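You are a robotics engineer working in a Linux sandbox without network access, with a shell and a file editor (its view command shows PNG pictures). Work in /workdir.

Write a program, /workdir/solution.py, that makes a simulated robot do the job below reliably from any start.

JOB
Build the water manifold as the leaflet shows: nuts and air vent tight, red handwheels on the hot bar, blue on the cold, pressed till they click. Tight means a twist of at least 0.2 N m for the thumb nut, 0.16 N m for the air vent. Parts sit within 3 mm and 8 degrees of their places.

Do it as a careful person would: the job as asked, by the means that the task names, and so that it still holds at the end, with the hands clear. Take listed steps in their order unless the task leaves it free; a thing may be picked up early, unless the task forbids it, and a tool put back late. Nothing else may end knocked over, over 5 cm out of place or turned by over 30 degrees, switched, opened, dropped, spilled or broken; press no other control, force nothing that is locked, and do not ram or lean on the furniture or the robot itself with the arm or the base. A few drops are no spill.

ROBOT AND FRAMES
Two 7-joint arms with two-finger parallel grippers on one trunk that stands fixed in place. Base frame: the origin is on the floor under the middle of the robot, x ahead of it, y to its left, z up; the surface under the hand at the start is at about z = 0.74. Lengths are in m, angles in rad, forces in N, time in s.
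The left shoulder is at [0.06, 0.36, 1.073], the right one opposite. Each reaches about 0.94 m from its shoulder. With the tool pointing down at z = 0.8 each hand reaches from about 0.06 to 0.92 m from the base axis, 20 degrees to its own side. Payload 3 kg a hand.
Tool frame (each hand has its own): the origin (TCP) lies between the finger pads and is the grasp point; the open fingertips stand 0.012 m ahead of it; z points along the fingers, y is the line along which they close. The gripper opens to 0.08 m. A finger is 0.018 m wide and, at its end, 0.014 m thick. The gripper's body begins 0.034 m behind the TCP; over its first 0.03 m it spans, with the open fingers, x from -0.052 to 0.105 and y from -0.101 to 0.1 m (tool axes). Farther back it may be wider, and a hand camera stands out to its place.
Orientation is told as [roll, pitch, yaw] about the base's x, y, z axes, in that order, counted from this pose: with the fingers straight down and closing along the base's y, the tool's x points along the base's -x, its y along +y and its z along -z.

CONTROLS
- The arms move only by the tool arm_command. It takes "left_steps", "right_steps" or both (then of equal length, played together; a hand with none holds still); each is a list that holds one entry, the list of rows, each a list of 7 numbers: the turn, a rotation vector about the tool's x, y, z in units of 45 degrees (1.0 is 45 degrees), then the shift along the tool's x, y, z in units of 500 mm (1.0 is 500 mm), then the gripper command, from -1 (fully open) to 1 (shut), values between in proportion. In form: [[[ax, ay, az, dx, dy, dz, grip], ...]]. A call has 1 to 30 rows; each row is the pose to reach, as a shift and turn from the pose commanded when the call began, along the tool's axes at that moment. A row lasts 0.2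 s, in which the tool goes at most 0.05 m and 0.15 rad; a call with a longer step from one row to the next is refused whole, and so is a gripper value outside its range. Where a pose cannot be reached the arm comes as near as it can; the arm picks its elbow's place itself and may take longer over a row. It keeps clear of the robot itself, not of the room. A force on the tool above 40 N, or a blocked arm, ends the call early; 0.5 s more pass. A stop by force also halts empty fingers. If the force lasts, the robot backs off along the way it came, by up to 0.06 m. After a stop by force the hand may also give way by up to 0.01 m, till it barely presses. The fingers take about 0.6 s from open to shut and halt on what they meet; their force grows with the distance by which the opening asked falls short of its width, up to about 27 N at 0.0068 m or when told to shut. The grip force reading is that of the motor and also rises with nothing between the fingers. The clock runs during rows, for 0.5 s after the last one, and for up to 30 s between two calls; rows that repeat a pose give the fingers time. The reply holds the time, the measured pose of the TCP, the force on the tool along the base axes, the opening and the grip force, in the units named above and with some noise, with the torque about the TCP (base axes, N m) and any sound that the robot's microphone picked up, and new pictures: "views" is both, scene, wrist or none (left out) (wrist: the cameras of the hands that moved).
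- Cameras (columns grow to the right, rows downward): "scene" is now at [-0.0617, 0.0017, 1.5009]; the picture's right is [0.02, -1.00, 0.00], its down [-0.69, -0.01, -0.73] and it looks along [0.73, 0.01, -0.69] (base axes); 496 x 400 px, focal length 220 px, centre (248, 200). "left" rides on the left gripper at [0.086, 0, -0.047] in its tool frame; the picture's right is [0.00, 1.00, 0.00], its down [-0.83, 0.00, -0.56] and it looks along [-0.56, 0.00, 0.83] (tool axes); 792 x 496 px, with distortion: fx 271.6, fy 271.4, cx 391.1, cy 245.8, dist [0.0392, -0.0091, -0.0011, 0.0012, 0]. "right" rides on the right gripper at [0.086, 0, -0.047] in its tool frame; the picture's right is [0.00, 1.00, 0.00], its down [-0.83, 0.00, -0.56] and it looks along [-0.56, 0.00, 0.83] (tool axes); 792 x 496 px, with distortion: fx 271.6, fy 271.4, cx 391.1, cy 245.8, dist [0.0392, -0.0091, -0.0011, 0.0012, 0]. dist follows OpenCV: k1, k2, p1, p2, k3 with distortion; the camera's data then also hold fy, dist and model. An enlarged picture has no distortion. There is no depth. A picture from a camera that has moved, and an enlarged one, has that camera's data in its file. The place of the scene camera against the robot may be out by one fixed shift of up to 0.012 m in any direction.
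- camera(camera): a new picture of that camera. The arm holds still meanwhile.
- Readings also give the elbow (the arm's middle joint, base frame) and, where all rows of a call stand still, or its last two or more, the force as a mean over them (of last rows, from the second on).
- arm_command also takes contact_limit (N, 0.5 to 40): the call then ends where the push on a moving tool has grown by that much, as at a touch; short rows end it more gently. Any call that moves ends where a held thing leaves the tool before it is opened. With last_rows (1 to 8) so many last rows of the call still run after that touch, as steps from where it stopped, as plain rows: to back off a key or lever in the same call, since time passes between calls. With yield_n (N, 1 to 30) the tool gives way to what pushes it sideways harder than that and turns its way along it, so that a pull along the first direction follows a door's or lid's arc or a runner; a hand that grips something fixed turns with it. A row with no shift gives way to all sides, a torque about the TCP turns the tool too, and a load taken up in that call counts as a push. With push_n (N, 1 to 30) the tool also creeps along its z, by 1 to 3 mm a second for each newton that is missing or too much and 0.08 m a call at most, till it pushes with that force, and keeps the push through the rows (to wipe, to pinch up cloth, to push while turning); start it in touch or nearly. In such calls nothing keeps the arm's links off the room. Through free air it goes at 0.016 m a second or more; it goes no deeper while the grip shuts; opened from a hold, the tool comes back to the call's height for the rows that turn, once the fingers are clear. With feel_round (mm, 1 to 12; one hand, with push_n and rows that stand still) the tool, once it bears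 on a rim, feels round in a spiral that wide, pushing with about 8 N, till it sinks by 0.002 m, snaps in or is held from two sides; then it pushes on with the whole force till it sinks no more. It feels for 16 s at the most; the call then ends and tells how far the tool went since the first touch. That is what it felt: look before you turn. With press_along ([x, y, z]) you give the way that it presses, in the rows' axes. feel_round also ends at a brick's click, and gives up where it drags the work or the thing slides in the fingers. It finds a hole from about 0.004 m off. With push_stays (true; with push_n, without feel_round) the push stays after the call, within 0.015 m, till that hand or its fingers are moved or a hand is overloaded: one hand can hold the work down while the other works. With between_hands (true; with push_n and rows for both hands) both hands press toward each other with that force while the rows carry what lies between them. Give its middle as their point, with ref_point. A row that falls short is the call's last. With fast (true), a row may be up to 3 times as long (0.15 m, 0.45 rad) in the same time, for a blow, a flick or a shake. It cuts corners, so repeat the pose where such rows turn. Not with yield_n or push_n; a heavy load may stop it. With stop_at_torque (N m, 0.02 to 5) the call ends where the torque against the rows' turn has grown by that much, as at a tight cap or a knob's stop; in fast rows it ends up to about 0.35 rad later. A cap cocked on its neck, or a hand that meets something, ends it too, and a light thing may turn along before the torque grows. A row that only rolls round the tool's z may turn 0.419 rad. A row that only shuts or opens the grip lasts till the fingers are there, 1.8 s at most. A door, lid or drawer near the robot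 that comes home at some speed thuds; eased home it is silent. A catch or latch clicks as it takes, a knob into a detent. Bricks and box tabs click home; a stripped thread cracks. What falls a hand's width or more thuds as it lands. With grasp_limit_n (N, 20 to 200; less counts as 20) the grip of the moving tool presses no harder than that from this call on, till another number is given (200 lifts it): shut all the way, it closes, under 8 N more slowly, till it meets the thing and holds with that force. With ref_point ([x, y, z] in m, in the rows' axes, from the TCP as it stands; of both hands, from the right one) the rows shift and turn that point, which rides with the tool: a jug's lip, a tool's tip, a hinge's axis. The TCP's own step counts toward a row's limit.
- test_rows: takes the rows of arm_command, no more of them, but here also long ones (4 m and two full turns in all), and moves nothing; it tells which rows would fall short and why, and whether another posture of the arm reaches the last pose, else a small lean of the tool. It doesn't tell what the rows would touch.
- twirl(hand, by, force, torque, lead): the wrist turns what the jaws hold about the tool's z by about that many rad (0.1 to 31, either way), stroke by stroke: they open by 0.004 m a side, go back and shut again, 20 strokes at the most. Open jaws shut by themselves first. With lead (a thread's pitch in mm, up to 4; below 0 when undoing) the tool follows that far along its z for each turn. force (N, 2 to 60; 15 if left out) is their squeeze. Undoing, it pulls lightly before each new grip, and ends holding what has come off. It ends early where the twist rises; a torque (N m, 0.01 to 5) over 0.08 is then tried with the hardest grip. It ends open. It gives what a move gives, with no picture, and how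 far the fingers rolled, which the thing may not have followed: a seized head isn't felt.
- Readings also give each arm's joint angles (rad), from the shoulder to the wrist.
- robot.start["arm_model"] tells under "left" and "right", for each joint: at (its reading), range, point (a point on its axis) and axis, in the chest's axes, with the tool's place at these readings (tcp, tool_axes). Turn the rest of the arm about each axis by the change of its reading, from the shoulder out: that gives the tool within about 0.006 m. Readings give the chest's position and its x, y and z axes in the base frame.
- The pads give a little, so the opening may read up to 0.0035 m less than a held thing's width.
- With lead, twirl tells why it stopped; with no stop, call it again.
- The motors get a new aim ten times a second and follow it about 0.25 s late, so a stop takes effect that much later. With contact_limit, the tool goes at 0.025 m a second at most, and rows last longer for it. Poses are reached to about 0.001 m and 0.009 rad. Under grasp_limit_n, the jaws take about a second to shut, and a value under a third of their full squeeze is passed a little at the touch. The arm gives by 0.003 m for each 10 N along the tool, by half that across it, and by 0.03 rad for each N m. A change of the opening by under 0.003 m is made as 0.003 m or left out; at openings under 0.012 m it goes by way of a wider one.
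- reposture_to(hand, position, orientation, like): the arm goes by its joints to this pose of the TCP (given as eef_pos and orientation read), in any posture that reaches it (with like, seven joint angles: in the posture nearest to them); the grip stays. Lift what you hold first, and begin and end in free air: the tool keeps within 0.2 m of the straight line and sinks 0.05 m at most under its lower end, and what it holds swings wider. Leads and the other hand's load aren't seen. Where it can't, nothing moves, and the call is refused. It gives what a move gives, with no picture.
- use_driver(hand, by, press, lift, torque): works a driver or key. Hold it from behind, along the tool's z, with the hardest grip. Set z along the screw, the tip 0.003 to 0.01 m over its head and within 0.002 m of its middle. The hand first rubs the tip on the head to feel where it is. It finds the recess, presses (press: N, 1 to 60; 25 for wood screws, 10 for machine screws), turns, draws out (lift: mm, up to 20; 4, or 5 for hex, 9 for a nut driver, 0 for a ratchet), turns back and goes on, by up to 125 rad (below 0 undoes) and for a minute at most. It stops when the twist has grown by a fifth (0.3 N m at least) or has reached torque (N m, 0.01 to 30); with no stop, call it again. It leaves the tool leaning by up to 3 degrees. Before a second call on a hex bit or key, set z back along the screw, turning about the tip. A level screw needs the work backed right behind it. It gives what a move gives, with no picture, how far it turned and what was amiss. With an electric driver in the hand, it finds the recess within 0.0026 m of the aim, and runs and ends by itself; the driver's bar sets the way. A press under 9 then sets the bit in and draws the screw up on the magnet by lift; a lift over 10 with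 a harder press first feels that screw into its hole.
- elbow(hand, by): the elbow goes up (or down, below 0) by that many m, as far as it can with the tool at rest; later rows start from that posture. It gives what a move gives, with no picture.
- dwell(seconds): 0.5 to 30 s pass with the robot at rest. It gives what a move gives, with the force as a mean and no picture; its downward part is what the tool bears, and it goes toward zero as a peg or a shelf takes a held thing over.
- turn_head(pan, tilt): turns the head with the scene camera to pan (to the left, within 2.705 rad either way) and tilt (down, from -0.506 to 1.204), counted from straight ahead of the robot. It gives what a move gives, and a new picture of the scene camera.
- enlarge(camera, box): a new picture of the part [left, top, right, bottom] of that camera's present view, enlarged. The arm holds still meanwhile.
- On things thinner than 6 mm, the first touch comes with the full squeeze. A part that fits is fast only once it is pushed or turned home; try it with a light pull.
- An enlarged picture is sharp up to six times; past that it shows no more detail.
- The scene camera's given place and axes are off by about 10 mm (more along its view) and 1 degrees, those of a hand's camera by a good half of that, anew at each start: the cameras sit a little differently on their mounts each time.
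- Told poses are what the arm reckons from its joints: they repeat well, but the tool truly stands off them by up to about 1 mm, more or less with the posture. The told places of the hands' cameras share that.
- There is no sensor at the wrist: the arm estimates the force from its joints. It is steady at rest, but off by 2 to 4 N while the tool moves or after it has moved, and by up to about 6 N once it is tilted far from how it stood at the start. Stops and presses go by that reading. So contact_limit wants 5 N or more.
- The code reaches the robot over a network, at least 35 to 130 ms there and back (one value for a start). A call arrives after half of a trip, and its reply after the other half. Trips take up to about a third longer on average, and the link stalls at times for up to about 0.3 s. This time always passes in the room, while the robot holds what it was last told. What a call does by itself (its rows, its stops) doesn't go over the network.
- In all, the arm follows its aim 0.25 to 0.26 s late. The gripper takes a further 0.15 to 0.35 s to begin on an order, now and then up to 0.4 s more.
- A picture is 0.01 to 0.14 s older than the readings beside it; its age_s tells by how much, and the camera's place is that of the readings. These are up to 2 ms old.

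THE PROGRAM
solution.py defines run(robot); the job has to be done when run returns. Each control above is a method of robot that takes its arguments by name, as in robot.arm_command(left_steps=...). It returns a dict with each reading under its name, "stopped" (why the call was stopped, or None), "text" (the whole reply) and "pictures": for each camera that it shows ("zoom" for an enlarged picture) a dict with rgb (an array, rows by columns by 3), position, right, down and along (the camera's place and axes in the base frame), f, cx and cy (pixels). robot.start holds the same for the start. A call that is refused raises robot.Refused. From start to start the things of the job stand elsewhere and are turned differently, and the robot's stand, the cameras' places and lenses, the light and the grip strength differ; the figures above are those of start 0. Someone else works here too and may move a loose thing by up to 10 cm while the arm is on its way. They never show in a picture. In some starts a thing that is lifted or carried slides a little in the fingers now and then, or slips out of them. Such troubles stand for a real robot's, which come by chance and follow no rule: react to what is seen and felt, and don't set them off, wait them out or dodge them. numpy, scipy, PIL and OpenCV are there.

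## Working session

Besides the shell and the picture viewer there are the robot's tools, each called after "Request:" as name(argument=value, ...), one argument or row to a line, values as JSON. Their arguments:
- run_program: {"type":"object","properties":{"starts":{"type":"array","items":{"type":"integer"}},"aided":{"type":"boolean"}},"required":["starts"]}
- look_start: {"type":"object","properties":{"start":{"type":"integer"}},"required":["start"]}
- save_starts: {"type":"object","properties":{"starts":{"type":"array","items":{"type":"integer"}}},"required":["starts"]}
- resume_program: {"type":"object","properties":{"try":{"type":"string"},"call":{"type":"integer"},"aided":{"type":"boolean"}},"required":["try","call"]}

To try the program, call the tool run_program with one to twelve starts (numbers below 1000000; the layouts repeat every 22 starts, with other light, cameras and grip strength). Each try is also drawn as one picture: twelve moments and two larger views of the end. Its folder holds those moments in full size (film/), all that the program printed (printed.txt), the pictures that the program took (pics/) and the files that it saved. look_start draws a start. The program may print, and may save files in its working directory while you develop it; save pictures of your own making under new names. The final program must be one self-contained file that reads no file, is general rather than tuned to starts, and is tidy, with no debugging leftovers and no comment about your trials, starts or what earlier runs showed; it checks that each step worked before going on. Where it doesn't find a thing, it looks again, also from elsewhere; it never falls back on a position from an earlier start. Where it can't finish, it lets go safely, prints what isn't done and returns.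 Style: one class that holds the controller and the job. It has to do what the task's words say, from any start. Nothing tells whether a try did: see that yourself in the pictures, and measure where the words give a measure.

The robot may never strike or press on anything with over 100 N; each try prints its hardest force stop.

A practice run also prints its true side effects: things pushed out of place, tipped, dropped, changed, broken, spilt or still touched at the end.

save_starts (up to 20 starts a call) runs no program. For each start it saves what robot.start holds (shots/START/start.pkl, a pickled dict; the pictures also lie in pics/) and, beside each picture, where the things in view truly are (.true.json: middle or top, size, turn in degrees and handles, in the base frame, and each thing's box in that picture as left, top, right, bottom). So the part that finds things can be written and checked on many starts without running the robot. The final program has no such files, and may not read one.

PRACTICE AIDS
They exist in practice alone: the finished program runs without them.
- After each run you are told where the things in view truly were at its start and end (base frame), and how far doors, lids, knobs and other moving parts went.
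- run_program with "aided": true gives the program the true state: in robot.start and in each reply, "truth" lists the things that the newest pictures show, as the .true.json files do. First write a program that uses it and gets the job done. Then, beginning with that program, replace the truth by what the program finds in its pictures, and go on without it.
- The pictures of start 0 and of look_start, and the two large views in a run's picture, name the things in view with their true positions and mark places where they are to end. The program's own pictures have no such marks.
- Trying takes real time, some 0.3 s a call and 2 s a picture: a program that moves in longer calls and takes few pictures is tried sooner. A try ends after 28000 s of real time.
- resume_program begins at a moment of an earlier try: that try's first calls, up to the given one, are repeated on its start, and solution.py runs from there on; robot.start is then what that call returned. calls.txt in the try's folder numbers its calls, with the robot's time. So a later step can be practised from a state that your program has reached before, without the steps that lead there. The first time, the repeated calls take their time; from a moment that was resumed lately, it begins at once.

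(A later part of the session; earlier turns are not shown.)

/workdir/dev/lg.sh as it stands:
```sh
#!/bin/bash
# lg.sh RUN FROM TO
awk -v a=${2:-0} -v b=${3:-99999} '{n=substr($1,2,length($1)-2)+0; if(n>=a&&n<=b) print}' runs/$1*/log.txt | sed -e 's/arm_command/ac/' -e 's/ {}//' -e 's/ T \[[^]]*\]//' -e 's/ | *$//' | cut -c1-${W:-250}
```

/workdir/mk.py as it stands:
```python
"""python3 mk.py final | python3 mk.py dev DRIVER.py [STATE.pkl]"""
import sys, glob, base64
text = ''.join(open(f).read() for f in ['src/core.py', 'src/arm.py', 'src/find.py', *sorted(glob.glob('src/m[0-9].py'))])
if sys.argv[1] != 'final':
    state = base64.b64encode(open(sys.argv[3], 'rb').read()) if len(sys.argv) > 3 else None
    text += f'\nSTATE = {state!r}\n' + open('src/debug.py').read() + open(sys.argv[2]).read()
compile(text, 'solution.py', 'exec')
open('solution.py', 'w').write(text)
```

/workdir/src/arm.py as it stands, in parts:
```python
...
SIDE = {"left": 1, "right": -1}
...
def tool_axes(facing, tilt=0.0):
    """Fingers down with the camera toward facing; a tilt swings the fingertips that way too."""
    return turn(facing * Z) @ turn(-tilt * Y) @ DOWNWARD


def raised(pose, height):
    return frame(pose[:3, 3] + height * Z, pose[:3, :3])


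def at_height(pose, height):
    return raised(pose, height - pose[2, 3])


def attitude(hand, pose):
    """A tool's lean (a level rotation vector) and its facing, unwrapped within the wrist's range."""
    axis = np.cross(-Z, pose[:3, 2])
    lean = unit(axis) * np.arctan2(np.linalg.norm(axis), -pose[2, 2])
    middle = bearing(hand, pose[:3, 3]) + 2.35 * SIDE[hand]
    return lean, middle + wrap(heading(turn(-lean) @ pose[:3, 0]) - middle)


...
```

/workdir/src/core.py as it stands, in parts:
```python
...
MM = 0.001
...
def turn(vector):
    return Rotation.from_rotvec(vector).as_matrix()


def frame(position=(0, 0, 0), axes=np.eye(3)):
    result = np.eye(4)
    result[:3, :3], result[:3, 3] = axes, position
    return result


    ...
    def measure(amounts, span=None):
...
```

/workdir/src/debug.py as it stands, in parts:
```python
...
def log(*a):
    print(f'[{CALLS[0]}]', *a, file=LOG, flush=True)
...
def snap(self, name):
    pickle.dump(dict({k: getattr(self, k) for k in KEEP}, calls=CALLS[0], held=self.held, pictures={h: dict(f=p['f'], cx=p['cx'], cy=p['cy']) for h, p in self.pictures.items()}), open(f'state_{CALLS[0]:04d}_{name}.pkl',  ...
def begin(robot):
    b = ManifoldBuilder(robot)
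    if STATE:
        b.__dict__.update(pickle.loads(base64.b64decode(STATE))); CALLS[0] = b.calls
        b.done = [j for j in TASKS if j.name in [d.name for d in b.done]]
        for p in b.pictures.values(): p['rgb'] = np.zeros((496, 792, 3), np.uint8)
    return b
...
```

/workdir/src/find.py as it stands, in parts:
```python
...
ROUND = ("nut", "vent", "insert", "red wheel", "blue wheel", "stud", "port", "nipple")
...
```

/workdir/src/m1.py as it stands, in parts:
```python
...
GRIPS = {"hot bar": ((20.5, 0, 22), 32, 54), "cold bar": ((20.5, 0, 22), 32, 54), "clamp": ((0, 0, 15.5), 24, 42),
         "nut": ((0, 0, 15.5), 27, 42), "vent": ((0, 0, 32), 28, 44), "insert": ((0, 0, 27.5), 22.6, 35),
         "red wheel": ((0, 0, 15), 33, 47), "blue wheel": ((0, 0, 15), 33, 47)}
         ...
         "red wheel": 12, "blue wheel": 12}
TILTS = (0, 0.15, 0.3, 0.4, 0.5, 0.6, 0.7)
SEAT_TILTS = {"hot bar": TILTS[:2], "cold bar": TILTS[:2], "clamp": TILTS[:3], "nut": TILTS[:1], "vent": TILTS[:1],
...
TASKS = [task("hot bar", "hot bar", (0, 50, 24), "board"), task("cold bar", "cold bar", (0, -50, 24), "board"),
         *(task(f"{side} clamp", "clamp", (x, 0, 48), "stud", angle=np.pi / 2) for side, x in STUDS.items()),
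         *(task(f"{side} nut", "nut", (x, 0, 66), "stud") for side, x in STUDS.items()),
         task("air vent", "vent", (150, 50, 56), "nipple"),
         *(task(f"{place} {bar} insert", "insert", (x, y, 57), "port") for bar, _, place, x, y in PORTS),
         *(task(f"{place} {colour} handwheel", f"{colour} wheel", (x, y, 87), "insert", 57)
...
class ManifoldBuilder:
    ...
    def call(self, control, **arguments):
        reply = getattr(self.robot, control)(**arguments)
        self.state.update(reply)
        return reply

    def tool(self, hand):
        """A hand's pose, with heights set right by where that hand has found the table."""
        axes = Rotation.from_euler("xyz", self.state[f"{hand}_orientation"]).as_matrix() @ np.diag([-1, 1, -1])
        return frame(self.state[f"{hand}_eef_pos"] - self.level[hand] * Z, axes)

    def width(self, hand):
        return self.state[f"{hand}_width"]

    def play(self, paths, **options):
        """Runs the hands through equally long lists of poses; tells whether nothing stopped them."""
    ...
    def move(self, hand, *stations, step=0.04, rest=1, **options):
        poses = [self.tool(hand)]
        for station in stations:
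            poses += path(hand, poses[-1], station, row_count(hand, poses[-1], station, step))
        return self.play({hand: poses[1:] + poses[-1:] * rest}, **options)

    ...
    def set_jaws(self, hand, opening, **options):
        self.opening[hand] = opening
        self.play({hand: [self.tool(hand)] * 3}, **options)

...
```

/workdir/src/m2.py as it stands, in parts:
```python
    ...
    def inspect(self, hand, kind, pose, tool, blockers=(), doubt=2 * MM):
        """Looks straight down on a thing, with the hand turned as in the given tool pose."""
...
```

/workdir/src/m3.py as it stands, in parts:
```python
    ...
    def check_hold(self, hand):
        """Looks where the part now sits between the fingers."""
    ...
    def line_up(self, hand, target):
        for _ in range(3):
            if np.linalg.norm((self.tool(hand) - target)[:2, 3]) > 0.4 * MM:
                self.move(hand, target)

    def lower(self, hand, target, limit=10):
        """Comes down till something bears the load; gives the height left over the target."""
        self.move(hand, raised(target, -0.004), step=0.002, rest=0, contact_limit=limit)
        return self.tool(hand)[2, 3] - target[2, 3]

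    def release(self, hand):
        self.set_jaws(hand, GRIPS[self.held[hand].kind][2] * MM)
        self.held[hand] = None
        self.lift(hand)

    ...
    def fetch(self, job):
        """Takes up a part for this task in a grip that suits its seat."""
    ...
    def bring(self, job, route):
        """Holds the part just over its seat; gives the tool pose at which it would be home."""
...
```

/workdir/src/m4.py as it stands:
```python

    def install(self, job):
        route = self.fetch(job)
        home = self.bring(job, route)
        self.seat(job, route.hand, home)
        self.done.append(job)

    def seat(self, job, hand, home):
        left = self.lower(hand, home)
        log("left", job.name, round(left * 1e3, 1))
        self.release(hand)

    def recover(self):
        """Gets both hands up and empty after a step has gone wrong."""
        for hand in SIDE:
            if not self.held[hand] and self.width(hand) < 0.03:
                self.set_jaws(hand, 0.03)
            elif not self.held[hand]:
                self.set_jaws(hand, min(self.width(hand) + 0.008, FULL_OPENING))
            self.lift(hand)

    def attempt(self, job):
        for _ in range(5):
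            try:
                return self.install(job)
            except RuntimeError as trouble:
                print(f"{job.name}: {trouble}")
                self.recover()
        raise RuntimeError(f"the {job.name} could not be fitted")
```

View /workdir/v/a.png

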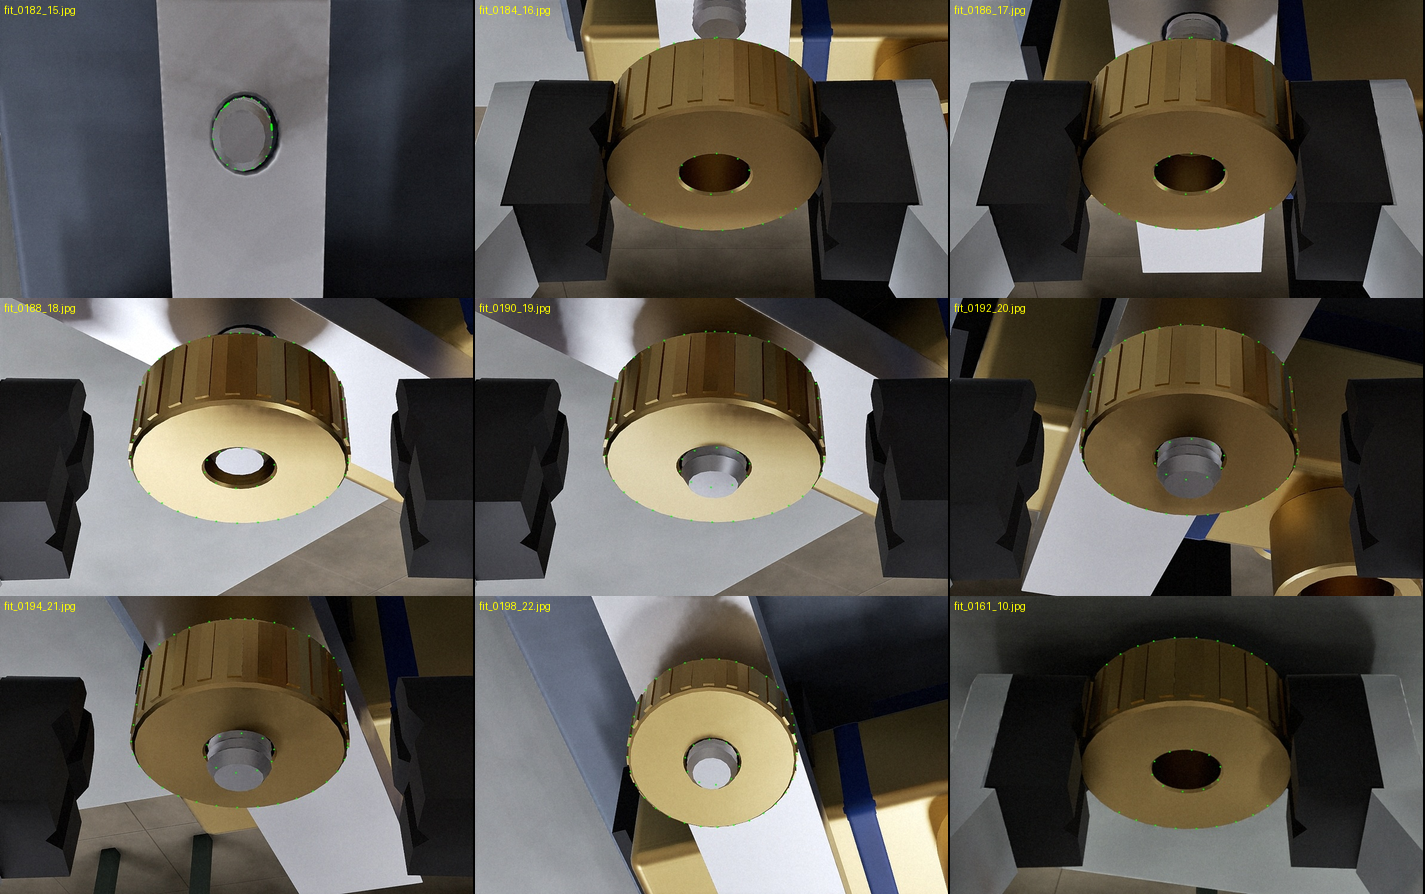

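```bash
cd /workdir
cat > dev/d_tq.py <<'E'
def run(robot):
    b = begin(robot); CALLS[0] = 190; h = 'left'
    def yaw():
        r = b.call('camera', camera=h)
        return [(t['yaw'], t['centre'][2]) for t in r['truth'] if 'nut' in t['name'] and t['centre'][2] > 0.8]
    def tz():
        return b.state[h + '_ft_torque'][2]
    print(yaw(), [l for l in b.state['text'].splitlines() if 'allow' in l])
    p0 = b.tool(h); face = attitude(h, p0)[1]; print(face)
    def at(f, dz=0): return frame(p0[:3, 3] + dz * Z, tool_axes(f))
    b.opening[h] = 0.036; b.move(h, at(4.6)); b.set_jaws(h, 0.0)
    for f in (3.6, 2.6, 1.6, 0.6, 0.0):
        b.move(h, at(f, -0.001), stop_at_torque=0.15); print(f, round(attitude(h, b.tool(h))[1], 2), tz(), yaw(), b.state['stopped'])
    b.set_jaws(h, 0.036); b.move(h, at(4.0, -0.001)); b.set_jaws(h, 0.0); print('regrip', tz(), yaw())
    for k in range(1, 25):
        b.move(h, at(4.0 - 0.02 * k * (k + 5) / 4, -0.001)); print(round(attitude(h, b.tool(h))[1], 2), tz(), yaw(), b.state['stopped'] or '', [l for l in b.state['text'].splitlines() if 'sound' in l or 'heard' in l])
E
python3 mk.py dev dev/d_tq.py runs/015_start2/state_0184*
```

```text
(no output)
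```

Request:
resume_program(
  try="015_start2",
  call=190,
  aided=true,
)

```text
start 2: the program ran to its end; ended at 494 s after 67 calls; force stops 0; side effects: manifold nut is still touched; picture: runs/016_start2/film.png
truly, at the start (base frame, m): manifold mounting board middle [0.794, 0.047, 0.782], turned -89.0 degrees; hot manifold bar middle [0.769, 0.282, 0.763], turned 6.0 degrees; valve insert middle [0.804, 0.47, 0.763], turned -91.0 degrees; valve insert middle [0.803, 0.42, 0.763], turned -91.0 degrees; valve insert middle [0.803, 0.37, 0.763], turned -91.0 degrees; cold manifold bar middle [0.821, -0.182, 0.763], turned -2.0 degrees; valve insert middle [0.854, 0.47, 0.763], turned -91.0 degrees; valve insert middle [0.853, 0.42, 0.763], turned -91.0 degrees; valve insert middle [0.853, 0.37, 0.763], turned -91.0 degrees; clamp bar middle [0.71, 0.465, 0.749], turned -2.0 degrees; clamp bar middle [0.632, 0.457, 0.749], turned 9.0 degrees; red handwheel middle [0.813, -0.264, 0.748], turned -98.0 degrees; red handwheel middle [0.759, -0.331, 0.748], turned -92.0 degrees; red handwheel middle [0.876, -0.265, 0.748], turned -101.0 degrees; blue handwheel middle [0.754, -0.249, 0.748], turned -75.0 degrees; blue handwheel middle [0.829, -0.328, 0.748], turned -78.0 degrees
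truly, at the end (base frame, m): manifold mounting board middle [0.704, 0.047, 0.782], turned -89.0 degrees; hot manifold bar middle [0.745, 0.047, 0.787], turned -89.0 degrees; cold manifold bar middle [0.645, 0.046, 0.787], turned -89.0 degrees; clamp bar middle [0.701, 0.168, 0.797], turned -89.0 degrees; clamp bar middle [0.706, -0.042, 0.797], turned -89.0 degrees; red handwheel middle [0.813, -0.264, 0.748], turned -98.0 degrees; red handwheel middle [0.759, -0.331, 0.748], turned -92.0 degrees; red handwheel middle [0.876, -0.265, 0.748], turned -101.0 degrees; blue handwheel middle [0.754, -0.249, 0.748], turned -75.0 degrees; blue handwheel middle [0.829, -0.328, 0.748], turned -78.0 degrees; blue handwheel middle [0.704, -0.425, 0.748], turned -103.0 degrees; thumb nut middle [0.702, 0.168, 0.813], turned 23.0 degrees; thumb nut middle [0.694, -0.296, 0.747], turned -64.0 degrees; air vent middle [0.704, -0.366, 0.764], turned -102.0 degrees; valve holder middle [0.828, 0.42, 0.748], turned -91.0 degrees; manifold leaflet middle [1.063, 0.135, 0.873], turned -89.0 degrees
[] []
-0.8725816534752084
3.6 4.18 -0.04 [] None
2.6 2.89 0.1 [(-102.0, 0.814)] None
1.6 1.6 0.0 [(-176.0, 0.813)] None
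0.6 0.89 0.06 [(144.0, 0.813)] None
0.0 -0.0 -0.07 [(92.0, 0.813)] None
regrip 0.05 []
3.98 0.06 []  []
3.92 0.12 []  []
3.88 0.02 [(86.0, 0.813)]  []
3.83 -0.13 []  []
3.75 -0.06 []  []
3.67 0.05 []  []
3.59 0.09 []  []
3.47 0.14 []  []
3.38 0.12 []  []
3.25 0.16 []  []
3.12 0.24 []  []
2.98 0.37 [(38.0, 0.813)]  []
2.83 0.38 [(30.0, 0.813)]  []
2.67 0.42 [(25.0, 0.813)]  []
2.49 0.09 [(25.0, 0.813)]  []
2.31 0.0 [(25.0, 0.813)]  []
2.14 0.27 [(24.0, 0.813)]  []
1.92 0.05 [(24.0, 0.813)]  []
1.72 0.31 [(24.0, 0.813)]  []
1.5 0.22 [(24.0, 0.813)]  []
1.27 -0.2 [(24.0, 0.813)]  []
1.04 0.29 [(24.0, 0.813)]  []
0.77 -0.01 [(24.0, 0.813)]  []
0.53 0.18 [(23.0, 0.813)]  []
```

```bash
cd /workdir
python3 - <<'E'
s=open('src/m4.py').read()
a=s.index('    def seat('); b=s.index('    def recover')
s=s[:a]+'''    def seat(self, job, hand, home):
        left = self.lower(hand, home)
        log("left", job.name, round(left * 1e3, 1))
        if job.kind in THREADS:
            self.screw_tight(hand, job.kind)
        self.release(hand)

    def screw_tight(self, hand, kind):
        lead, torque = THREADS[kind]
        stops = 0
        for _ in range(7):
            reply = self.call("twirl", hand=hand, by=31, force=28, torque=torque, lead=lead)
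            self.opening[hand] = self.width(hand)
            self.check_hold(hand)
            stops = stops + 1 if "rose to the torque" in reply["text"] else 0
            if stops == 2:
                break
        self.unwind(hand)

    def unwind(self, hand):
        """Rolls the wrist back from the end of its range."""
        way = -SIDE[hand] * np.sign(self.state[f"{hand}_joint angles"][6] + np.pi / 4)
        here = self.tool(hand)
        self.play({hand: [frame(here[:3, 3], turn(way * 0.12 * k * Z) @ here[:3, :3]) for k in range(1, 8)]})

'''+s[b:]
open('src/m4.py','w').write(s)
s=open('src/m1.py').read()
s=s.replace('''TILTS = (0,''','''THREADS = {"nut": (1.25, 0.3), "vent": (1.25, 0.26)}
TILTS = (0,''',1)
open('src/m1.py','w').write(s)
s=open('src/debug.py').read()
s=s.replace("    return r\nManifoldBuilder.call","    elif 'truth' in r: log('   truth', [(t['name'], t['centre'], t['yaw'], t['tilt']) for t in r['truth'] if np.linalg.norm(np.subtract(t['centre'], self.tool(k['camera'])[:3, 3])) < 0.035])\n    return r\nManifoldBuilder.call")
open('src/debug.py','w').write(s)
E
cat > dev/d_nut.py <<'E'
def run(robot):
    b = begin(robot); h = 'left'
    b.seat(TASKS[4], h, raised(b.tool(h), -0.023)); b.done.append(TASKS[4]); snap(b, 'nut1')
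    for job in TASKS[5:7]:
        b.attempt(job); snap(b, job.name.replace(' ', '_'))
        b.measure('right', job.kind, b.board @ job.seat)
E
python3 mk.py dev dev/d_nut.py runs/015_start2/state_0184*
```

```text
(no output)
```

Request:
resume_program(
  try="015_start2",
  call=184,
  aided=true,
)

```text
start 2: the program ran to its end; ended at 1135 s after 81 calls; force stops 0; side effects: none; picture: runs/017_start2/film.png
truly, at the start (base frame, m): manifold mounting board middle [0.794, 0.047, 0.782], turned -89.0 degrees; hot manifold bar middle [0.769, 0.282, 0.763], turned 6.0 degrees; valve insert middle [0.804, 0.47, 0.763], turned -91.0 degrees; valve insert middle [0.803, 0.42, 0.763], turned -91.0 degrees; valve insert middle [0.803, 0.37, 0.763], turned -91.0 degrees; cold manifold bar middle [0.821, -0.182, 0.763], turned -2.0 degrees; valve insert middle [0.854, 0.47, 0.763], turned -91.0 degrees; valve insert middle [0.853, 0.42, 0.763], turned -91.0 degrees; valve insert middle [0.853, 0.37, 0.763], turned -91.0 degrees; clamp bar middle [0.71, 0.465, 0.749], turned -2.0 degrees; clamp bar middle [0.632, 0.457, 0.749], turned 9.0 degrees; red handwheel middle [0.813, -0.264, 0.748], turned -98.0 degrees; red handwheel middle [0.759, -0.331, 0.748], turned -92.0 degrees; red handwheel middle [0.876, -0.265, 0.748], turned -101.0 degrees; blue handwheel middle [0.754, -0.249, 0.748], turned -75.0 degrees; blue handwheel middle [0.829, -0.328, 0.748], turned -78.0 degrees
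truly, at the end (base frame, m): manifold mounting board middle [0.704, 0.046, 0.782], turned -89.0 degrees; hot manifold bar middle [0.745, 0.047, 0.787], turned -89.0 degrees; valve insert middle [0.804, 0.47, 0.763], turned -91.0 degrees; valve insert middle [0.803, 0.42, 0.763], turned -91.0 degrees; valve insert middle [0.803, 0.37, 0.763], turned -91.0 degrees; cold manifold bar middle [0.645, 0.046, 0.787], turned -89.0 degrees; clamp bar middle [0.702, 0.168, 0.797], turned -90.0 degrees; clamp bar middle [0.705, -0.042, 0.797], turned -90.0 degrees; red handwheel middle [0.813, -0.264, 0.748], turned -98.0 degrees; red handwheel middle [0.759, -0.331, 0.748], turned -92.0 degrees; red handwheel middle [0.876, -0.265, 0.748], turned -101.0 degrees; blue handwheel middle [0.754, -0.249, 0.748], turned -75.0 degrees; blue handwheel middle [0.829, -0.328, 0.748], turned -78.0 degrees; blue handwheel middle [0.704, -0.425, 0.748], turned -103.0 degrees; thumb nut middle [0.702, 0.168, 0.813], turned 27.0 degrees; thumb nut middle [0.705, -0.042, 0.813], turned -68.0 degrees
```

```bash
cd /workdir; W=260 dev/lg.sh 017 | grep -v "ac [a-z]* pos" | sed -e "s/{'hand.*lead': [0-9.]*}//" | grep -v "truth \[\]" 
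```

```text
[185] ac left {'contact_limit': 10} pos [0.7021 0.1681 0.8296] w 0.0258 g 38.4 F [-0.2, 0.2, 0.7] | stopped in row 11 (left hand): the force on the tool changed by as much as was asked; the commanded pose now lies on the row's line, as far along as the tool go
[185] left left nut 5.1
[186] twirl left  pos [0.7024 0.1682 0.8272] w 0.0408 g 0.0 F [1.0, -0.4, 0.5] | fingers rolled: 16.581 strokes: 6
[187]    truth [('clamp bar', [0.702, 0.168, 0.797], -89.0, 0), ('thumb nut', [0.703, 0.168, 0.817], 180.0, 0)]
[187] hold nut [0.05 0.07 1.17] 0.002 0.98
[188] twirl left  pos [0.7022 0.1683 0.8246] w 0.0406 g 0.1 F [1.5, -0.4, 0.2] | fingers rolled: 15.708 strokes: 6
[189]    truth [('clamp bar', [0.702, 0.168, 0.797], -89.0, 0), ('thumb nut', [0.703, 0.168, 0.814], -4.0, 0)]
[189] hold nut [0.43 0.13 1.41] 0.007 0.92
[190] twirl left  pos [0.7027 0.168  0.8237] w 0.0398 g 0.0 F [0.0, 1.2, -2.1] | fingers rolled: 5.445 strokes: 4 stopped: the twist at the wrist rose to the torque asked for
[191]    truth [('clamp bar', [0.702, 0.168, 0.797], -89.0, 0), ('thumb nut', [0.703, 0.168, 0.813], 33.0, 0)]
[191] hold nut [-0.18  0.15  1.52] -0.003 0.88
[192] twirl left  pos [0.7025 0.1683 0.8247] w 0.0405 g 0.0 F [2.0, 0.9, 0.3] | fingers rolled: 12.217 strokes: 8
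[193]    truth [('clamp bar', [0.702, 0.168, 0.797], -89.0, 0), ('thumb nut', [0.703, 0.168, 0.813], 32.0, 0)]
[193] hold nut [0.42 0.24 2.31] 0.01 0.9
[194] twirl left  pos [0.7022 0.1681 0.8263] w 0.041 g 0.1 F [0.6, -2.0, 0.1] | fingers rolled: 15.708 strokes: 7
[195]    truth [('clamp bar', [0.702, 0.168, 0.797], -89.0, 0), ('thumb nut', [0.703, 0.168, 0.813], 30.0, 0)]
[195] hold nut [0.88 0.29 1.62] -0.006 0.41
[196] twirl left  pos [0.7012 0.1691 0.8268] w 0.0408 g 0.2 F [1.1, 1.6, 0.9] | fingers rolled: 12.566 strokes: 5
[197]    truth [('clamp bar', [0.702, 0.168, 0.797], -89.0, 0), ('thumb nut', [0.703, 0.168, 0.813], 29.0, 0)]
[197] hold nut [-2.22 -0.21 -1.66] -0.01 0.37
[198] twirl left  pos [0.7023 0.1683 0.8288] w 0.0405 g 0.1 F [2.8, 0.0, 1.4] | fingers rolled: 13.596 strokes: 7
[199]    truth [('clamp bar', [0.702, 0.168, 0.797], -90.0, 0), ('thumb nut', [0.702, 0.168, 0.813], 27.0, 0)]
[199] hold nut [-2.76 -0.09 -0.99] -0.01 0.51
[207]   spotted [('red wheel', 0.813, -0.264), ('red wheel', 0.759, -0.33), ('red wheel', 0.876, -0.265), ('blue wheel', 0.829, -0.328), ('blue wheel', 0.754, -0.249), ('blue wheel', 0.704, -0.424), ('vent', 0.704, -0.365), ('nut', 0.694, -0.296)]
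[207] route right nut right [ 0.694  -0.2959  0.7399] (array([ 0., -0.,  0.]), np.float64(-0.1991695361357464)) (array([ 0., -0.,  0.]), np.float64(0.158762929890774)) None
[209]   settle nut [ 0.6939 -0.2957  0.74  ] d [-0.14  0.13  0.17] yaw 0.0 sup 0.87
[211]   settle nut [ 0.694  -0.2961  0.7402] d [ 0.12 -0.41  0.32] yaw 0.0 sup 0.96
[212] ac right {'contact_limit': 10} pos [ 0.6945 -0.2952  0.7557] w 0.0418 g 0.0 F [1.2, 0.6, -1.1]
[214] hold nut [-1.03 -0.09  0.04] -0.017 0.91
[218]   settle stud [ 0.7056 -0.0415  0.7404] d [ 0.4  -0.17  0.35] yaw -1.5566 sup 0.99
[220] hold nut [-1.43 -0.11  0.25] -0.02 0.92
[223] ac right {'contact_limit': 10} pos [ 0.7054 -0.0417  0.829 ] w 0.0257 g 38.0 F [0.8, 1.9, -1.2] | stopped in row 12 (right hand): the force on the tool changed by as much as was asked; the commanded pose now lies on the row's line, as far along as the to
[223] left right nut 7.2
[224] twirl right  pos [ 0.7049 -0.0421  0.8259] w 0.0406 g 0.1 F [0.6, 0.9, -1.8] | fingers rolled: 20.769 strokes: 7
[225]    truth [('clamp bar', [0.706, -0.042, 0.797], -89.0, 0)]
[225] hold nut [0.35 0.04 0.7 ] -0.017 0.94
[226] twirl right  pos [ 0.7047 -0.0415  0.8221] w 0.0406 g 0.1 F [1.7, -0.1, -1.0] | fingers rolled: 15.533 strokes: 6
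[227]    truth [('clamp bar', [0.705, -0.042, 0.797], -89.0, 0)]
[227] hold nut [ 0.22 -0.1  -0.16] -0.005 0.91
[228] twirl right  pos [ 0.7047 -0.0417  0.8204] w 0.0399 g 0.0 F [0.7, -0.1, -1.5] | fingers rolled: 13.98 strokes: 9 stopped: the twist at the wrist rose to the torque asked for
[229]    truth [('clamp bar', [0.705, -0.042, 0.797], -89.0, 0)]
[229] hold nut [ 0.96  0.   -1.63] 0.012 0.89
[230] twirl right  pos [ 0.7047 -0.0419  0.8207] w 0.0406 g 0.1 F [0.5, -0.2, -1.5] | fingers rolled: 1.414 strokes: 4 stopped: the twist at the wrist rose to the torque asked for
[231]    truth [('clamp bar', [0.705, -0.042, 0.797], -89.0, 0)]
[231] hold nut [ 0.29 -0.04 -0.96] 0.004 0.83
[236]   settle nut [ 0.7043 -0.0419  0.8065] d [-0.81 -0.51  0.51] yaw -1.5566 sup 0.92
[239]   spotted [('red wheel', 0.813, -0.264), ('red wheel', 0.759, -0.33), ('red wheel', 0.875, -0.264), ('blue wheel', 0.829, -0.327), ('blue wheel', 0.754, -0.249), ('blue wheel', 0.704, -0.424), ('vent', 0.704, -0.365)]
[239] route air vent right [ 0.7036 -0.3649  0.74  ] (array([ 0., -0.,  0.]), np.float64(-0.30768079331808496)) (array([ 0., -0.,  0.]), np.float64(0.07560046428106326)) None
[241]   settle vent [ 0.7033 -0.3649  0.7404] d [-0.29  0.08  0.42] yaw 0.0 sup 0.98
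[243]   settle vent [ 0.7035 -0.3652  0.7401] d [ 0.15 -0.34  0.14] yaw 0.0 sup 0.96
[244] ac right {'contact_limit': 10} pos [ 0.7032 -0.3645  0.7725] w 0.0437 g 0.0 F [0.3, -0.3, -0.9]
[246] hold vent [-0.57 -0.07  0.23] 0.017 0.97
[250]   settle nipple [ 0.7563 -0.086   0.7406] d [ 0.5  -0.36  0.57] yaw -1.5566 sup 0.94
[252] hold vent [-0.5  -0.13 -0.02] 0.008 0.98
[256] ac right {'contact_limit': 10} pos [ 0.7556 -0.0858  0.8338] w 0.027 g 37.4 F [1.1, -0.3, -1.1] | stopped in row 10 (right hand): the force on the tool changed by as much as was asked; the commanded pose now lies on the row's line, as far along as the to
[256] left air vent 5.8
[257] twirl right  pos [ 0.7559 -0.0859  0.8283] w 0.0423 g 0.1 F [1.4, 1.0, -1.1] | fingers rolled: 18.413 strokes: 8 stopped: the twist at the wrist rose to the torque asked for
[258] hold vent [-0.28  0.    0.02] 0.006 0.94
[259] twirl right  pos [ 0.7557 -0.0861  0.8283] w 0.0425 g 0.2 F [0.8, 0.7, -1.4] | fingers rolled: 0.017 strokes: 2 stopped: the twist at the wrist rose to the torque asked for
[260] hold vent [-0.53 -0.02  0.16] 0.012 0.97
[265]   settle vent [ 0.7558 -0.0859  0.7963] d [ 0.03 -0.29  0.31] yaw -1.5566 sup 0.93
```

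```bash
cd /workdir
python3 - <<'E'
s=open('src/m4.py').read()
a=s.index('    def seat('); b=s.index('    def unwind')
s=s[:a]+'''    def seat(self, job, hand, home):
        left = self.lower(hand, home)
        log("left", job.name, round(left * 1e3, 1))
        if job.kind in THREADS:
            self.screw_tight(hand, job.kind, home, left)
        elif job.kind in ROUND:
            self.check_hold(hand)
            log("left2", job.name, round(self.lower(hand, raised(home, -0.012), 28) * 1e3 - 12, 1))
            self.check_hold(hand)
        self.release(hand)

    def screw_tight(self, hand, kind, home, left):
        lead, torque = THREADS[kind]
        for by in (31, 31, 31, 12, 12):
            reply = self.call("twirl", hand=hand, by=by, force=28, torque=torque, lead=lead)
            self.opening[hand] = self.width(hand)
            left -= reply["fingers rolled"] / (2 * np.pi) * lead * MM
            if "rose to the torque" in reply["text"]:
                break
            self.move(hand, frame(home[:3, 3] + max(left, 0) * Z, self.tool(hand)[:3, :3]))
        self.call("twirl", hand=hand, by=1.5, force=28, torque=torque, lead=lead)
        self.unwind(hand)

'''+s[b:]
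open('src/m4.py','w').write(s)
s=open('src/m1.py').read()
open('src/m1.py','w').write(s.replace('"nut": ((0, 0, 15.5)','"nut": ((0, 0, 14.5)'))
E
cat > dev/d_ins.py <<'E'
def run(robot):
    b = begin(robot)
    for job in TASKS[7:9] + TASKS[13:15]:
        b.attempt(job); snap(b, job.name.replace(' ', '_'))
        b.measure('left' if job.kind == 'insert' else 'right', job.kind, b.board @ job.seat)
E
ls runs/017_start2/state*; python3 mk.py dev dev/d_ins.py runs/017_start2/state_*air_vent.pkl
```

```text
runs/017_start2/state_0203_nut1.pkl
runs/017_start2/state_0235_right_nut.pkl
runs/017_start2/state_0264_air_vent.pkl
```

Request:
resume_program(
  try="017_start2",
  call=264,
  aided=true,
)

```text
start 2: the program ran to its end; ended at 1268 s after 102 calls; force stops 0; side effects: none; picture: runs/018_start2/film.png
truly, at the start (base frame, m): manifold mounting board middle [0.794, 0.047, 0.782], turned -89.0 degrees; hot manifold bar middle [0.769, 0.282, 0.763], turned 6.0 degrees; valve insert middle [0.804, 0.47, 0.763], turned -91.0 degrees; valve insert middle [0.803, 0.42, 0.763], turned -91.0 degrees; valve insert middle [0.803, 0.37, 0.763], turned -91.0 degrees; cold manifold bar middle [0.821, -0.182, 0.763], turned -2.0 degrees; valve insert middle [0.854, 0.47, 0.763], turned -91.0 degrees; valve insert middle [0.853, 0.42, 0.763], turned -91.0 degrees; valve insert middle [0.853, 0.37, 0.763], turned -91.0 degrees; clamp bar middle [0.71, 0.465, 0.749], turned -2.0 degrees; clamp bar middle [0.632, 0.457, 0.749], turned 9.0 degrees; red handwheel middle [0.813, -0.264, 0.748], turned -98.0 degrees; red handwheel middle [0.759, -0.331, 0.748], turned -92.0 degrees; red handwheel middle [0.876, -0.265, 0.748], turned -101.0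 degrees; blue handwheel middle [0.754, -0.249, 0.748], turned -75.0 degrees; blue handwheel middle [0.829, -0.328, 0.748], turned -78.0 degrees
truly, at the end (base frame, m): manifold mounting board middle [0.704, 0.046, 0.782], turned -89.0 degrees; hot manifold bar middle [0.745, 0.047, 0.787], turned -89.0 degrees; valve insert middle [0.804, 0.47, 0.763], turned -91.0 degrees; valve insert middle [0.756, 0.064, 0.818], turned -133.0 degrees; valve insert middle [0.754, 0.123, 0.817], turned -127.0 degrees; cold manifold bar middle [0.645, 0.046, 0.787], turned -89.0 degrees; valve insert middle [0.854, 0.47, 0.763], turned -91.0 degrees; valve insert middle [0.853, 0.42, 0.763], turned -91.0 degrees; valve insert middle [0.853, 0.37, 0.763], turned -91.0 degrees; clamp bar middle [0.702, 0.168, 0.797], turned -90.0 degrees; clamp bar middle [0.705, -0.042, 0.797], turned -90.0 degrees; red handwheel middle [0.758, 0.064, 0.836], turned -55.0 degrees; red handwheel middle [0.753, 0.124, 0.836], turned -60.0 degrees; red handwheel middle [0.876, -0.265, 0.748], turned -101.0 degrees; blue handwheel middle [0.754, -0.249, 0.748], turned -75.0 degrees; blue handwheel middle [0.829, -0.328, 0.748], turned -78.0 degrees
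```

```bash
cd /workdir; W=300 dev/lg.sh 018 | grep -v "ac [a-z]* pos [^|]*$" | sed -e "s/stopped in row.*so far//" -e "s/the force on the tool changed by as much as was asked; the commanded pose now lies on the row's line//" | grep -v "truth \[\]\|spotted" 
```

```text
[267] route left hot insert left [0.8024 0.371  0.7418] (array([ 0., -0.,  0.]), np.float64(0.614771224033752)) (array([ 0., -0.,  0.]), np.float64(-0.027869681940422275)) None
[269]   settle insert [0.8027 0.3708 0.7427] d [ 0.37 -0.12  0.84] yaw 1.5664 sup 1.0
[271]   settle insert [0.8025 0.3704 0.7413] d [-0.2  -0.46 -0.5 ] yaw 1.5664 sup 0.84
[272] ac left {'contact_limit': 10} pos [0.8031 0.3703 0.7703] w 0.0347 g 0.1 F [2.0, 0.9, 0.9]
[274]    truth [('valve insert', [0.803, 0.37, 0.763], -90.0, 0)]
[274] hold insert [-1.89  0.16  0.83] 0.007 0.76
[278]    truth [('valve insert', [0.674, 0.126, 0.906], -127.0, 0)]
[278]   settle port [0.7533 0.1239 0.7402] d [ 0.51 -0.44  0.22] yaw -1.5566 sup 0.82
[280]    truth [('valve insert', [0.753, 0.124, 0.839], -127.0, 0)]
[280] hold insert [-0.55  0.19  0.41] 0.024 0.92
[283] ac left {'contact_limit': 10} pos [0.7538 0.1232 0.8334] w 0.0218 g 38.2 F [0.5, 0.9, 1.2] | stopped in row 11 (left hand): , as far along as the tool got
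[283] left left hot insert 7.5
[284]    truth [('valve insert', [0.754, 0.123, 0.825], -127.0, 1)]
[284] hold insert [-1.7   0.16  0.76] 0.009 0.87
[285] ac left {'contact_limit': 28} pos [0.7548 0.1231 0.8232] w 0.0218 g 38.1 F [-3.3, 1.8, 24.8]
[285] left2 left hot insert -2.7
[286]    truth [('valve insert', [0.754, 0.123, 0.817], -127.0, 1)]
[286] hold insert [-2.87  0.22 -0.81] -0.022 0.76
[290]   settle insert [0.7542 0.1232 0.7965] d [ 1.36 -1.13 -0.52] yaw -1.5566 sup 0.82
[292] route middle hot insert left [0.8027 0.4207 0.7417] (array([ 0., -0.,  0.]), np.float64(0.6814900610609893)) (array([ 0., -0.,  0.]), np.float64(-0.10290076124703673)) None
[294]   settle insert [0.8031 0.4209 0.7427] d [0.4  0.21 0.92] yaw 1.5644 sup 1.0
[296]   settle insert [0.8029 0.4205 0.7415] d [-0.22 -0.33 -0.22] yaw 1.5644 sup 0.83
[297] ac left {'contact_limit': 10} pos [0.8037 0.4212 0.7692] w 0.0347 g 0.0 F [-1.9, -0.5, -0.4]
[299]    truth [('valve insert', [0.803, 0.421, 0.763], -90.0, 0)]
[299] hold insert [-1.76 -0.05  0.98] 0.008 0.79
[303]    truth [('valve insert', [0.675, 0.072, 0.907], -135.0, 0)]
[303]   settle port [0.7542 0.064  0.7402] d [ 0.58 -0.35  0.22] yaw -1.5566 sup 0.86
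[305]    truth [('valve insert', [0.755, 0.065, 0.838], -135.0, 0)]
[305] hold insert [-0.21  0.05  0.36] 0.011 0.85
[309] ac left {'contact_limit': 10} pos [0.7555 0.0632 0.8321] w 0.0214 g 37.7 F [-1.6, -0.7, 3.3] | stopped in row 9 (left hand): , as far along as the tool got
[309] left middle hot insert 7.5
[310]    truth [('valve insert', [0.755, 0.063, 0.825], -135.0, 0)]
[310] hold insert [-0.02  0.05  0.2 ] 0.011 0.81
[311] ac left {'contact_limit': 28} pos [0.7566 0.0635 0.823 ] w 0.0218 g 38.5 F [-6.2, 1.6, 24.0]
[311] left2 middle hot insert -1.6
[312]    truth [('valve insert', [0.756, 0.063, 0.818], -132.0, 5)]
[312] hold insert [ 0.75  0.06 -0.54] 0.031 0.69
[316]   settle insert [0.7555 0.0636 0.7967] d [ 1.87 -0.71 -0.33] yaw -1.5566 sup 0.8
[319] route left red handwheel right [ 0.7588 -0.3301  0.7399] (array([-0.0763, -0.2901,  0.    ]), np.float64(-0.25719866881124664)) (array([ 0.0916, -0.2857,  0.    ]), np.float64(0.31012505109067945)) None
[321]   settle red wheel [ 0.7583 -0.3299  0.7402] d [-0.56  0.2   0.32] yaw 0.0 sup 0.92
[323]   settle red wheel [ 0.7587 -0.3304  0.7403] d [ 0.45 -0.48  0.49] yaw 0.0 sup 1.0
[324] ac right {'contact_limit': 10} pos [ 0.7562 -0.3287  0.7547] w 0.0469 g 0.1 F [0.4, -0.4, -1.3]
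[326]    truth [('red handwheel', [0.759, -0.33, 0.749], -92.0, 0)]
[326] hold red wheel [ 0.62 -0.05 -0.22] -0.006 0.95
[330]    truth [('red handwheel', [0.697, 0.106, 0.912], -59.0, 0)]
[330]   settle insert [0.7541 0.1231 0.7971] d [ 1.27 -1.29  0.1 ] yaw -1.5566 sup 0.94
[332]    truth [('red handwheel', [0.755, 0.123, 0.856], -60.0, 0)]
[332] hold red wheel [ 0.6  -0.05 -0.23] -0.008 0.99
[333] ac right {'contact_limit': 10} pos [0.751  0.1228 0.8442] w 0.0316 g 38.2 F [-2.8, 1.2, -2.0] | stopped in row 11 (right hand): , as far along as the tool got
[333] left left red handwheel 2.6
[334]    truth [('valve insert', [0.754, 0.123, 0.817], -127.0, 1), ('red handwheel', [0.754, 0.123, 0.838], -60.0, 0)]
[334] hold red wheel [ 0.61 -0.04 -0.27] -0.007 1.0
[335] ac right {'contact_limit': 28} pos [0.7506 0.1231 0.8416] w 0.0316 g 37.7 F [-3.5, 0.3, -2.2] | heard: snap stopped in row 10 (right hand): , as far along as the tool got
[335] left2 left red handwheel -0.0
[336]    truth [('valve insert', [0.754, 0.123, 0.817], -127.0, 1), ('red handwheel', [0.753, 0.124, 0.836], -60.0, 0)]
[336] hold red wheel [ 0.44  0.   -0.67] -0.013 0.99
[340]   settle red wheel [0.7531 0.1241 0.8278] d [ 0.31 -0.25  0.83] yaw -1.5566 sup 0.99
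[342] route middle red handwheel right [ 0.813  -0.2635  0.7398] (array([-0.0258, -0.1478,  0.    ]), np.float64(-0.17256159864649234)) (array([ 0.0783, -0.128 ,  0.    ]), np.float64(0.5490186194435493)) None
[344]   settle red wheel [ 0.8125 -0.2641  0.7402] d [-0.45 -0.58  0.36] yaw 0.0 sup 0.92
[346]   settle red wheel [ 0.8129 -0.2641  0.7403] d [ 0.33 -0.03  0.53] yaw 0.0 sup 0.95
[347] ac right {'contact_limit': 10} pos [ 0.8117 -0.2645  0.7549] w 0.0466 g 0.0 F [1.4, -0.2, -1.4]
[349]    truth [('red handwheel', [0.813, -0.265, 0.749], -97.0, 0)]
[349] hold red wheel [ 0.74  0.04 -0.68] -0.01 0.98
[353]    truth [('red handwheel', [0.694, 0.027, 0.921], -56.0, 1)]
[353]   settle insert [0.7568 0.0639 0.797 ] d [ 3.18 -0.41  0.04] yaw -1.5566 sup 0.68
[355]    truth [('red handwheel', [0.758, 0.063, 0.856], -56.0, 0)]
[355] hold red wheel [ 1.21  0.04 -0.93] 0.009 1.0
[359] ac right {'contact_limit': 10} pos [0.7559 0.0635 0.8432] w 0.0321 g 38.2 F [0.8, 0.2, -0.7] | stopped in row 11 (right hand): , as far along as the tool got
[359] left middle red handwheel 1.2
[360]    truth [('valve insert', [0.756, 0.063, 0.818], -132.0, 5), ('red handwheel', [0.757, 0.064, 0.837], -56.0, 0)]
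[360] hold red wheel [ 0.79  0.04 -0.74] -0.006 1.0
[361] ac right {'contact_limit': 28} pos [0.7568 0.0645 0.8412] w 0.0321 g 37.9 F [-7.8, -3.4, 21.2]
[361] left2 middle red handwheel -0.8
[362]    truth [('valve insert', [0.756, 0.064, 0.818], -133.0, 6), ('red handwheel', [0.758, 0.064, 0.836], -55.0, 4)]
[362] hold red wheel [ 0.18 -0.01 -2.25] -0.06 0.97
[366]   settle red wheel [0.7568 0.0647 0.8277] d [3.15 0.32 0.7 ] yaw -1.5566 sup 0.83
```

```bash
cd /workdir
cat > dev/d_ins.py <<'E'
def run(robot):
    b = begin(robot)
    def tr(h, tgt):
        r = b.call('camera', camera=h); p = b.tool(h)[:3, 3]
        t = [(t['centre'], t['tilt']) for t in r['truth'] if 'insert' in t['name'] and np.linalg.norm(np.subtract(t['centre'], p)) < 0.035]
        return f"d {((p - tgt[:3, 3]) * 1e3).round(1)} F {b.state[h + '_force']} {t}"
    def push(h, tgt, top):
        for k in range(14):
            here = b.tool(h)
            b.move(h, at_height(tgt, here[2, 3] - 0.002), step=0.001, rest=0)
            log('EXP', k, tr(h, tgt))
            if b.state[h + '_force'][2] > top: break
        for k in range(2):
            b.move(h, at_height(tgt, b.tool(h)[2, 3])); log('EXP hold', tr(h, tgt))
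    for job, var in zip(TASKS[7:11], 'ABBA'):
        r = b.fetch(job); h = r.hand; home = b.bring(job, r)
        left = b.lower(h, home); log('EXP', job.name, var, left, tr(h, home))
        if var == 'A':
            push(h, home, 20)
        else:
            goal = home @ b.held[h].pose
            b.set_jaws(h, 0.034); b.move(h, raised(b.tool(h), 0.015)); log('EXP open', tr(h, home))
            b.set_jaws(h, 0.012)
            tgt = frame(goal[:3, 3] + (0.026 + 0.012) * Z, home[:3, :3])
            b.line_up(h, at_height(tgt, b.tool(h)[2, 3])); b.lower(h, tgt, 6)
            push(h, tgt, 28)
        b.move(h, raised(b.tool(h), 0.005))
        b.release(h); b.done.append(job)
        b.inspect(h, 'insert', b.board @ job.seat, r.end)
        log('EXP end', [(t['centre'], t['tilt']) for t in b.state['truth'] if 'insert' in t['name'] and t['centre'][2] > 0.8])
E
python3 mk.py dev dev/d_ins.py runs/017_start2/state_*air_vent.pkl
```

```text
(no output)
```

Request:
resume_program(
  try="017_start2",
  call=264,
  aided=true,
)

```text
start 2: the program ran to its end; ended at 1344 s after 227 calls; force stops 0; side effects: none; picture: runs/019_start2/film.png
truly, at the start (base frame, m): manifold mounting board middle [0.794, 0.047, 0.782], turned -89.0 degrees; hot manifold bar middle [0.769, 0.282, 0.763], turned 6.0 degrees; valve insert middle [0.804, 0.47, 0.763], turned -91.0 degrees; valve insert middle [0.803, 0.42, 0.763], turned -91.0 degrees; valve insert middle [0.803, 0.37, 0.763], turned -91.0 degrees; cold manifold bar middle [0.821, -0.182, 0.763], turned -2.0 degrees; valve insert middle [0.854, 0.47, 0.763], turned -91.0 degrees; valve insert middle [0.853, 0.42, 0.763], turned -91.0 degrees; valve insert middle [0.853, 0.37, 0.763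], turned -91.0 degrees; clamp bar middle [0.71, 0.465, 0.749], turned -2.0 degrees; clamp bar middle [0.632, 0.457, 0.749], turned 9.0 degrees; red handwheel middle [0.813, -0.264, 0.748], turned -98.0 degrees; red handwheel middle [0.759, -0.331, 0.748], turned -92.0 degrees; red handwheel middle [0.876, -0.265, 0.748], turned -101.0 degrees; blue handwheel middle [0.754, -0.249, 0.748], turned -75.0 degrees; blue handwheel middle [0.829, -0.328, 0.748], turned -78.0 degrees
truly, at the end (base frame, m): manifold mounting board middle [0.704, 0.046, 0.782], turned -89.0 degrees; hot manifold bar middle [0.745, 0.047, 0.787], turned -89.0 degrees; valve insert middle [0.755, 0.004, 0.817], turned -126.0 degrees; valve insert middle [0.755, 0.064, 0.817], turned -135.0 degrees; valve insert middle [0.754, 0.124, 0.817], turned -127.0 degrees; cold manifold bar middle [0.645, 0.046, 0.787], turned -89.0 degrees; valve insert middle [0.854, 0.47, 0.763], turned -91.0 degrees; valve insert middle [0.853, 0.42, 0.763], turned -91.0 degrees; valve insert middle [0.653, 0.123, 0.817], turned -130.0 degrees; clamp bar middle [0.702, 0.168, 0.797], turned -90.0 degrees; clamp bar middle [0.705, -0.042, 0.797], turned -90.0 degrees; red handwheel middle [0.813, -0.264, 0.748], turned -98.0 degrees; red handwheel middle [0.759, -0.331, 0.748], turned -92.0 degrees; red handwheel middle [0.876, -0.265, 0.748], turned -101.0 degrees; blue handwheel middle [0.754, -0.249, 0.748], turned -75.0 degrees; blue handwheel middle [0.829, -0.328, 0.748], turned -78.0 degrees
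```

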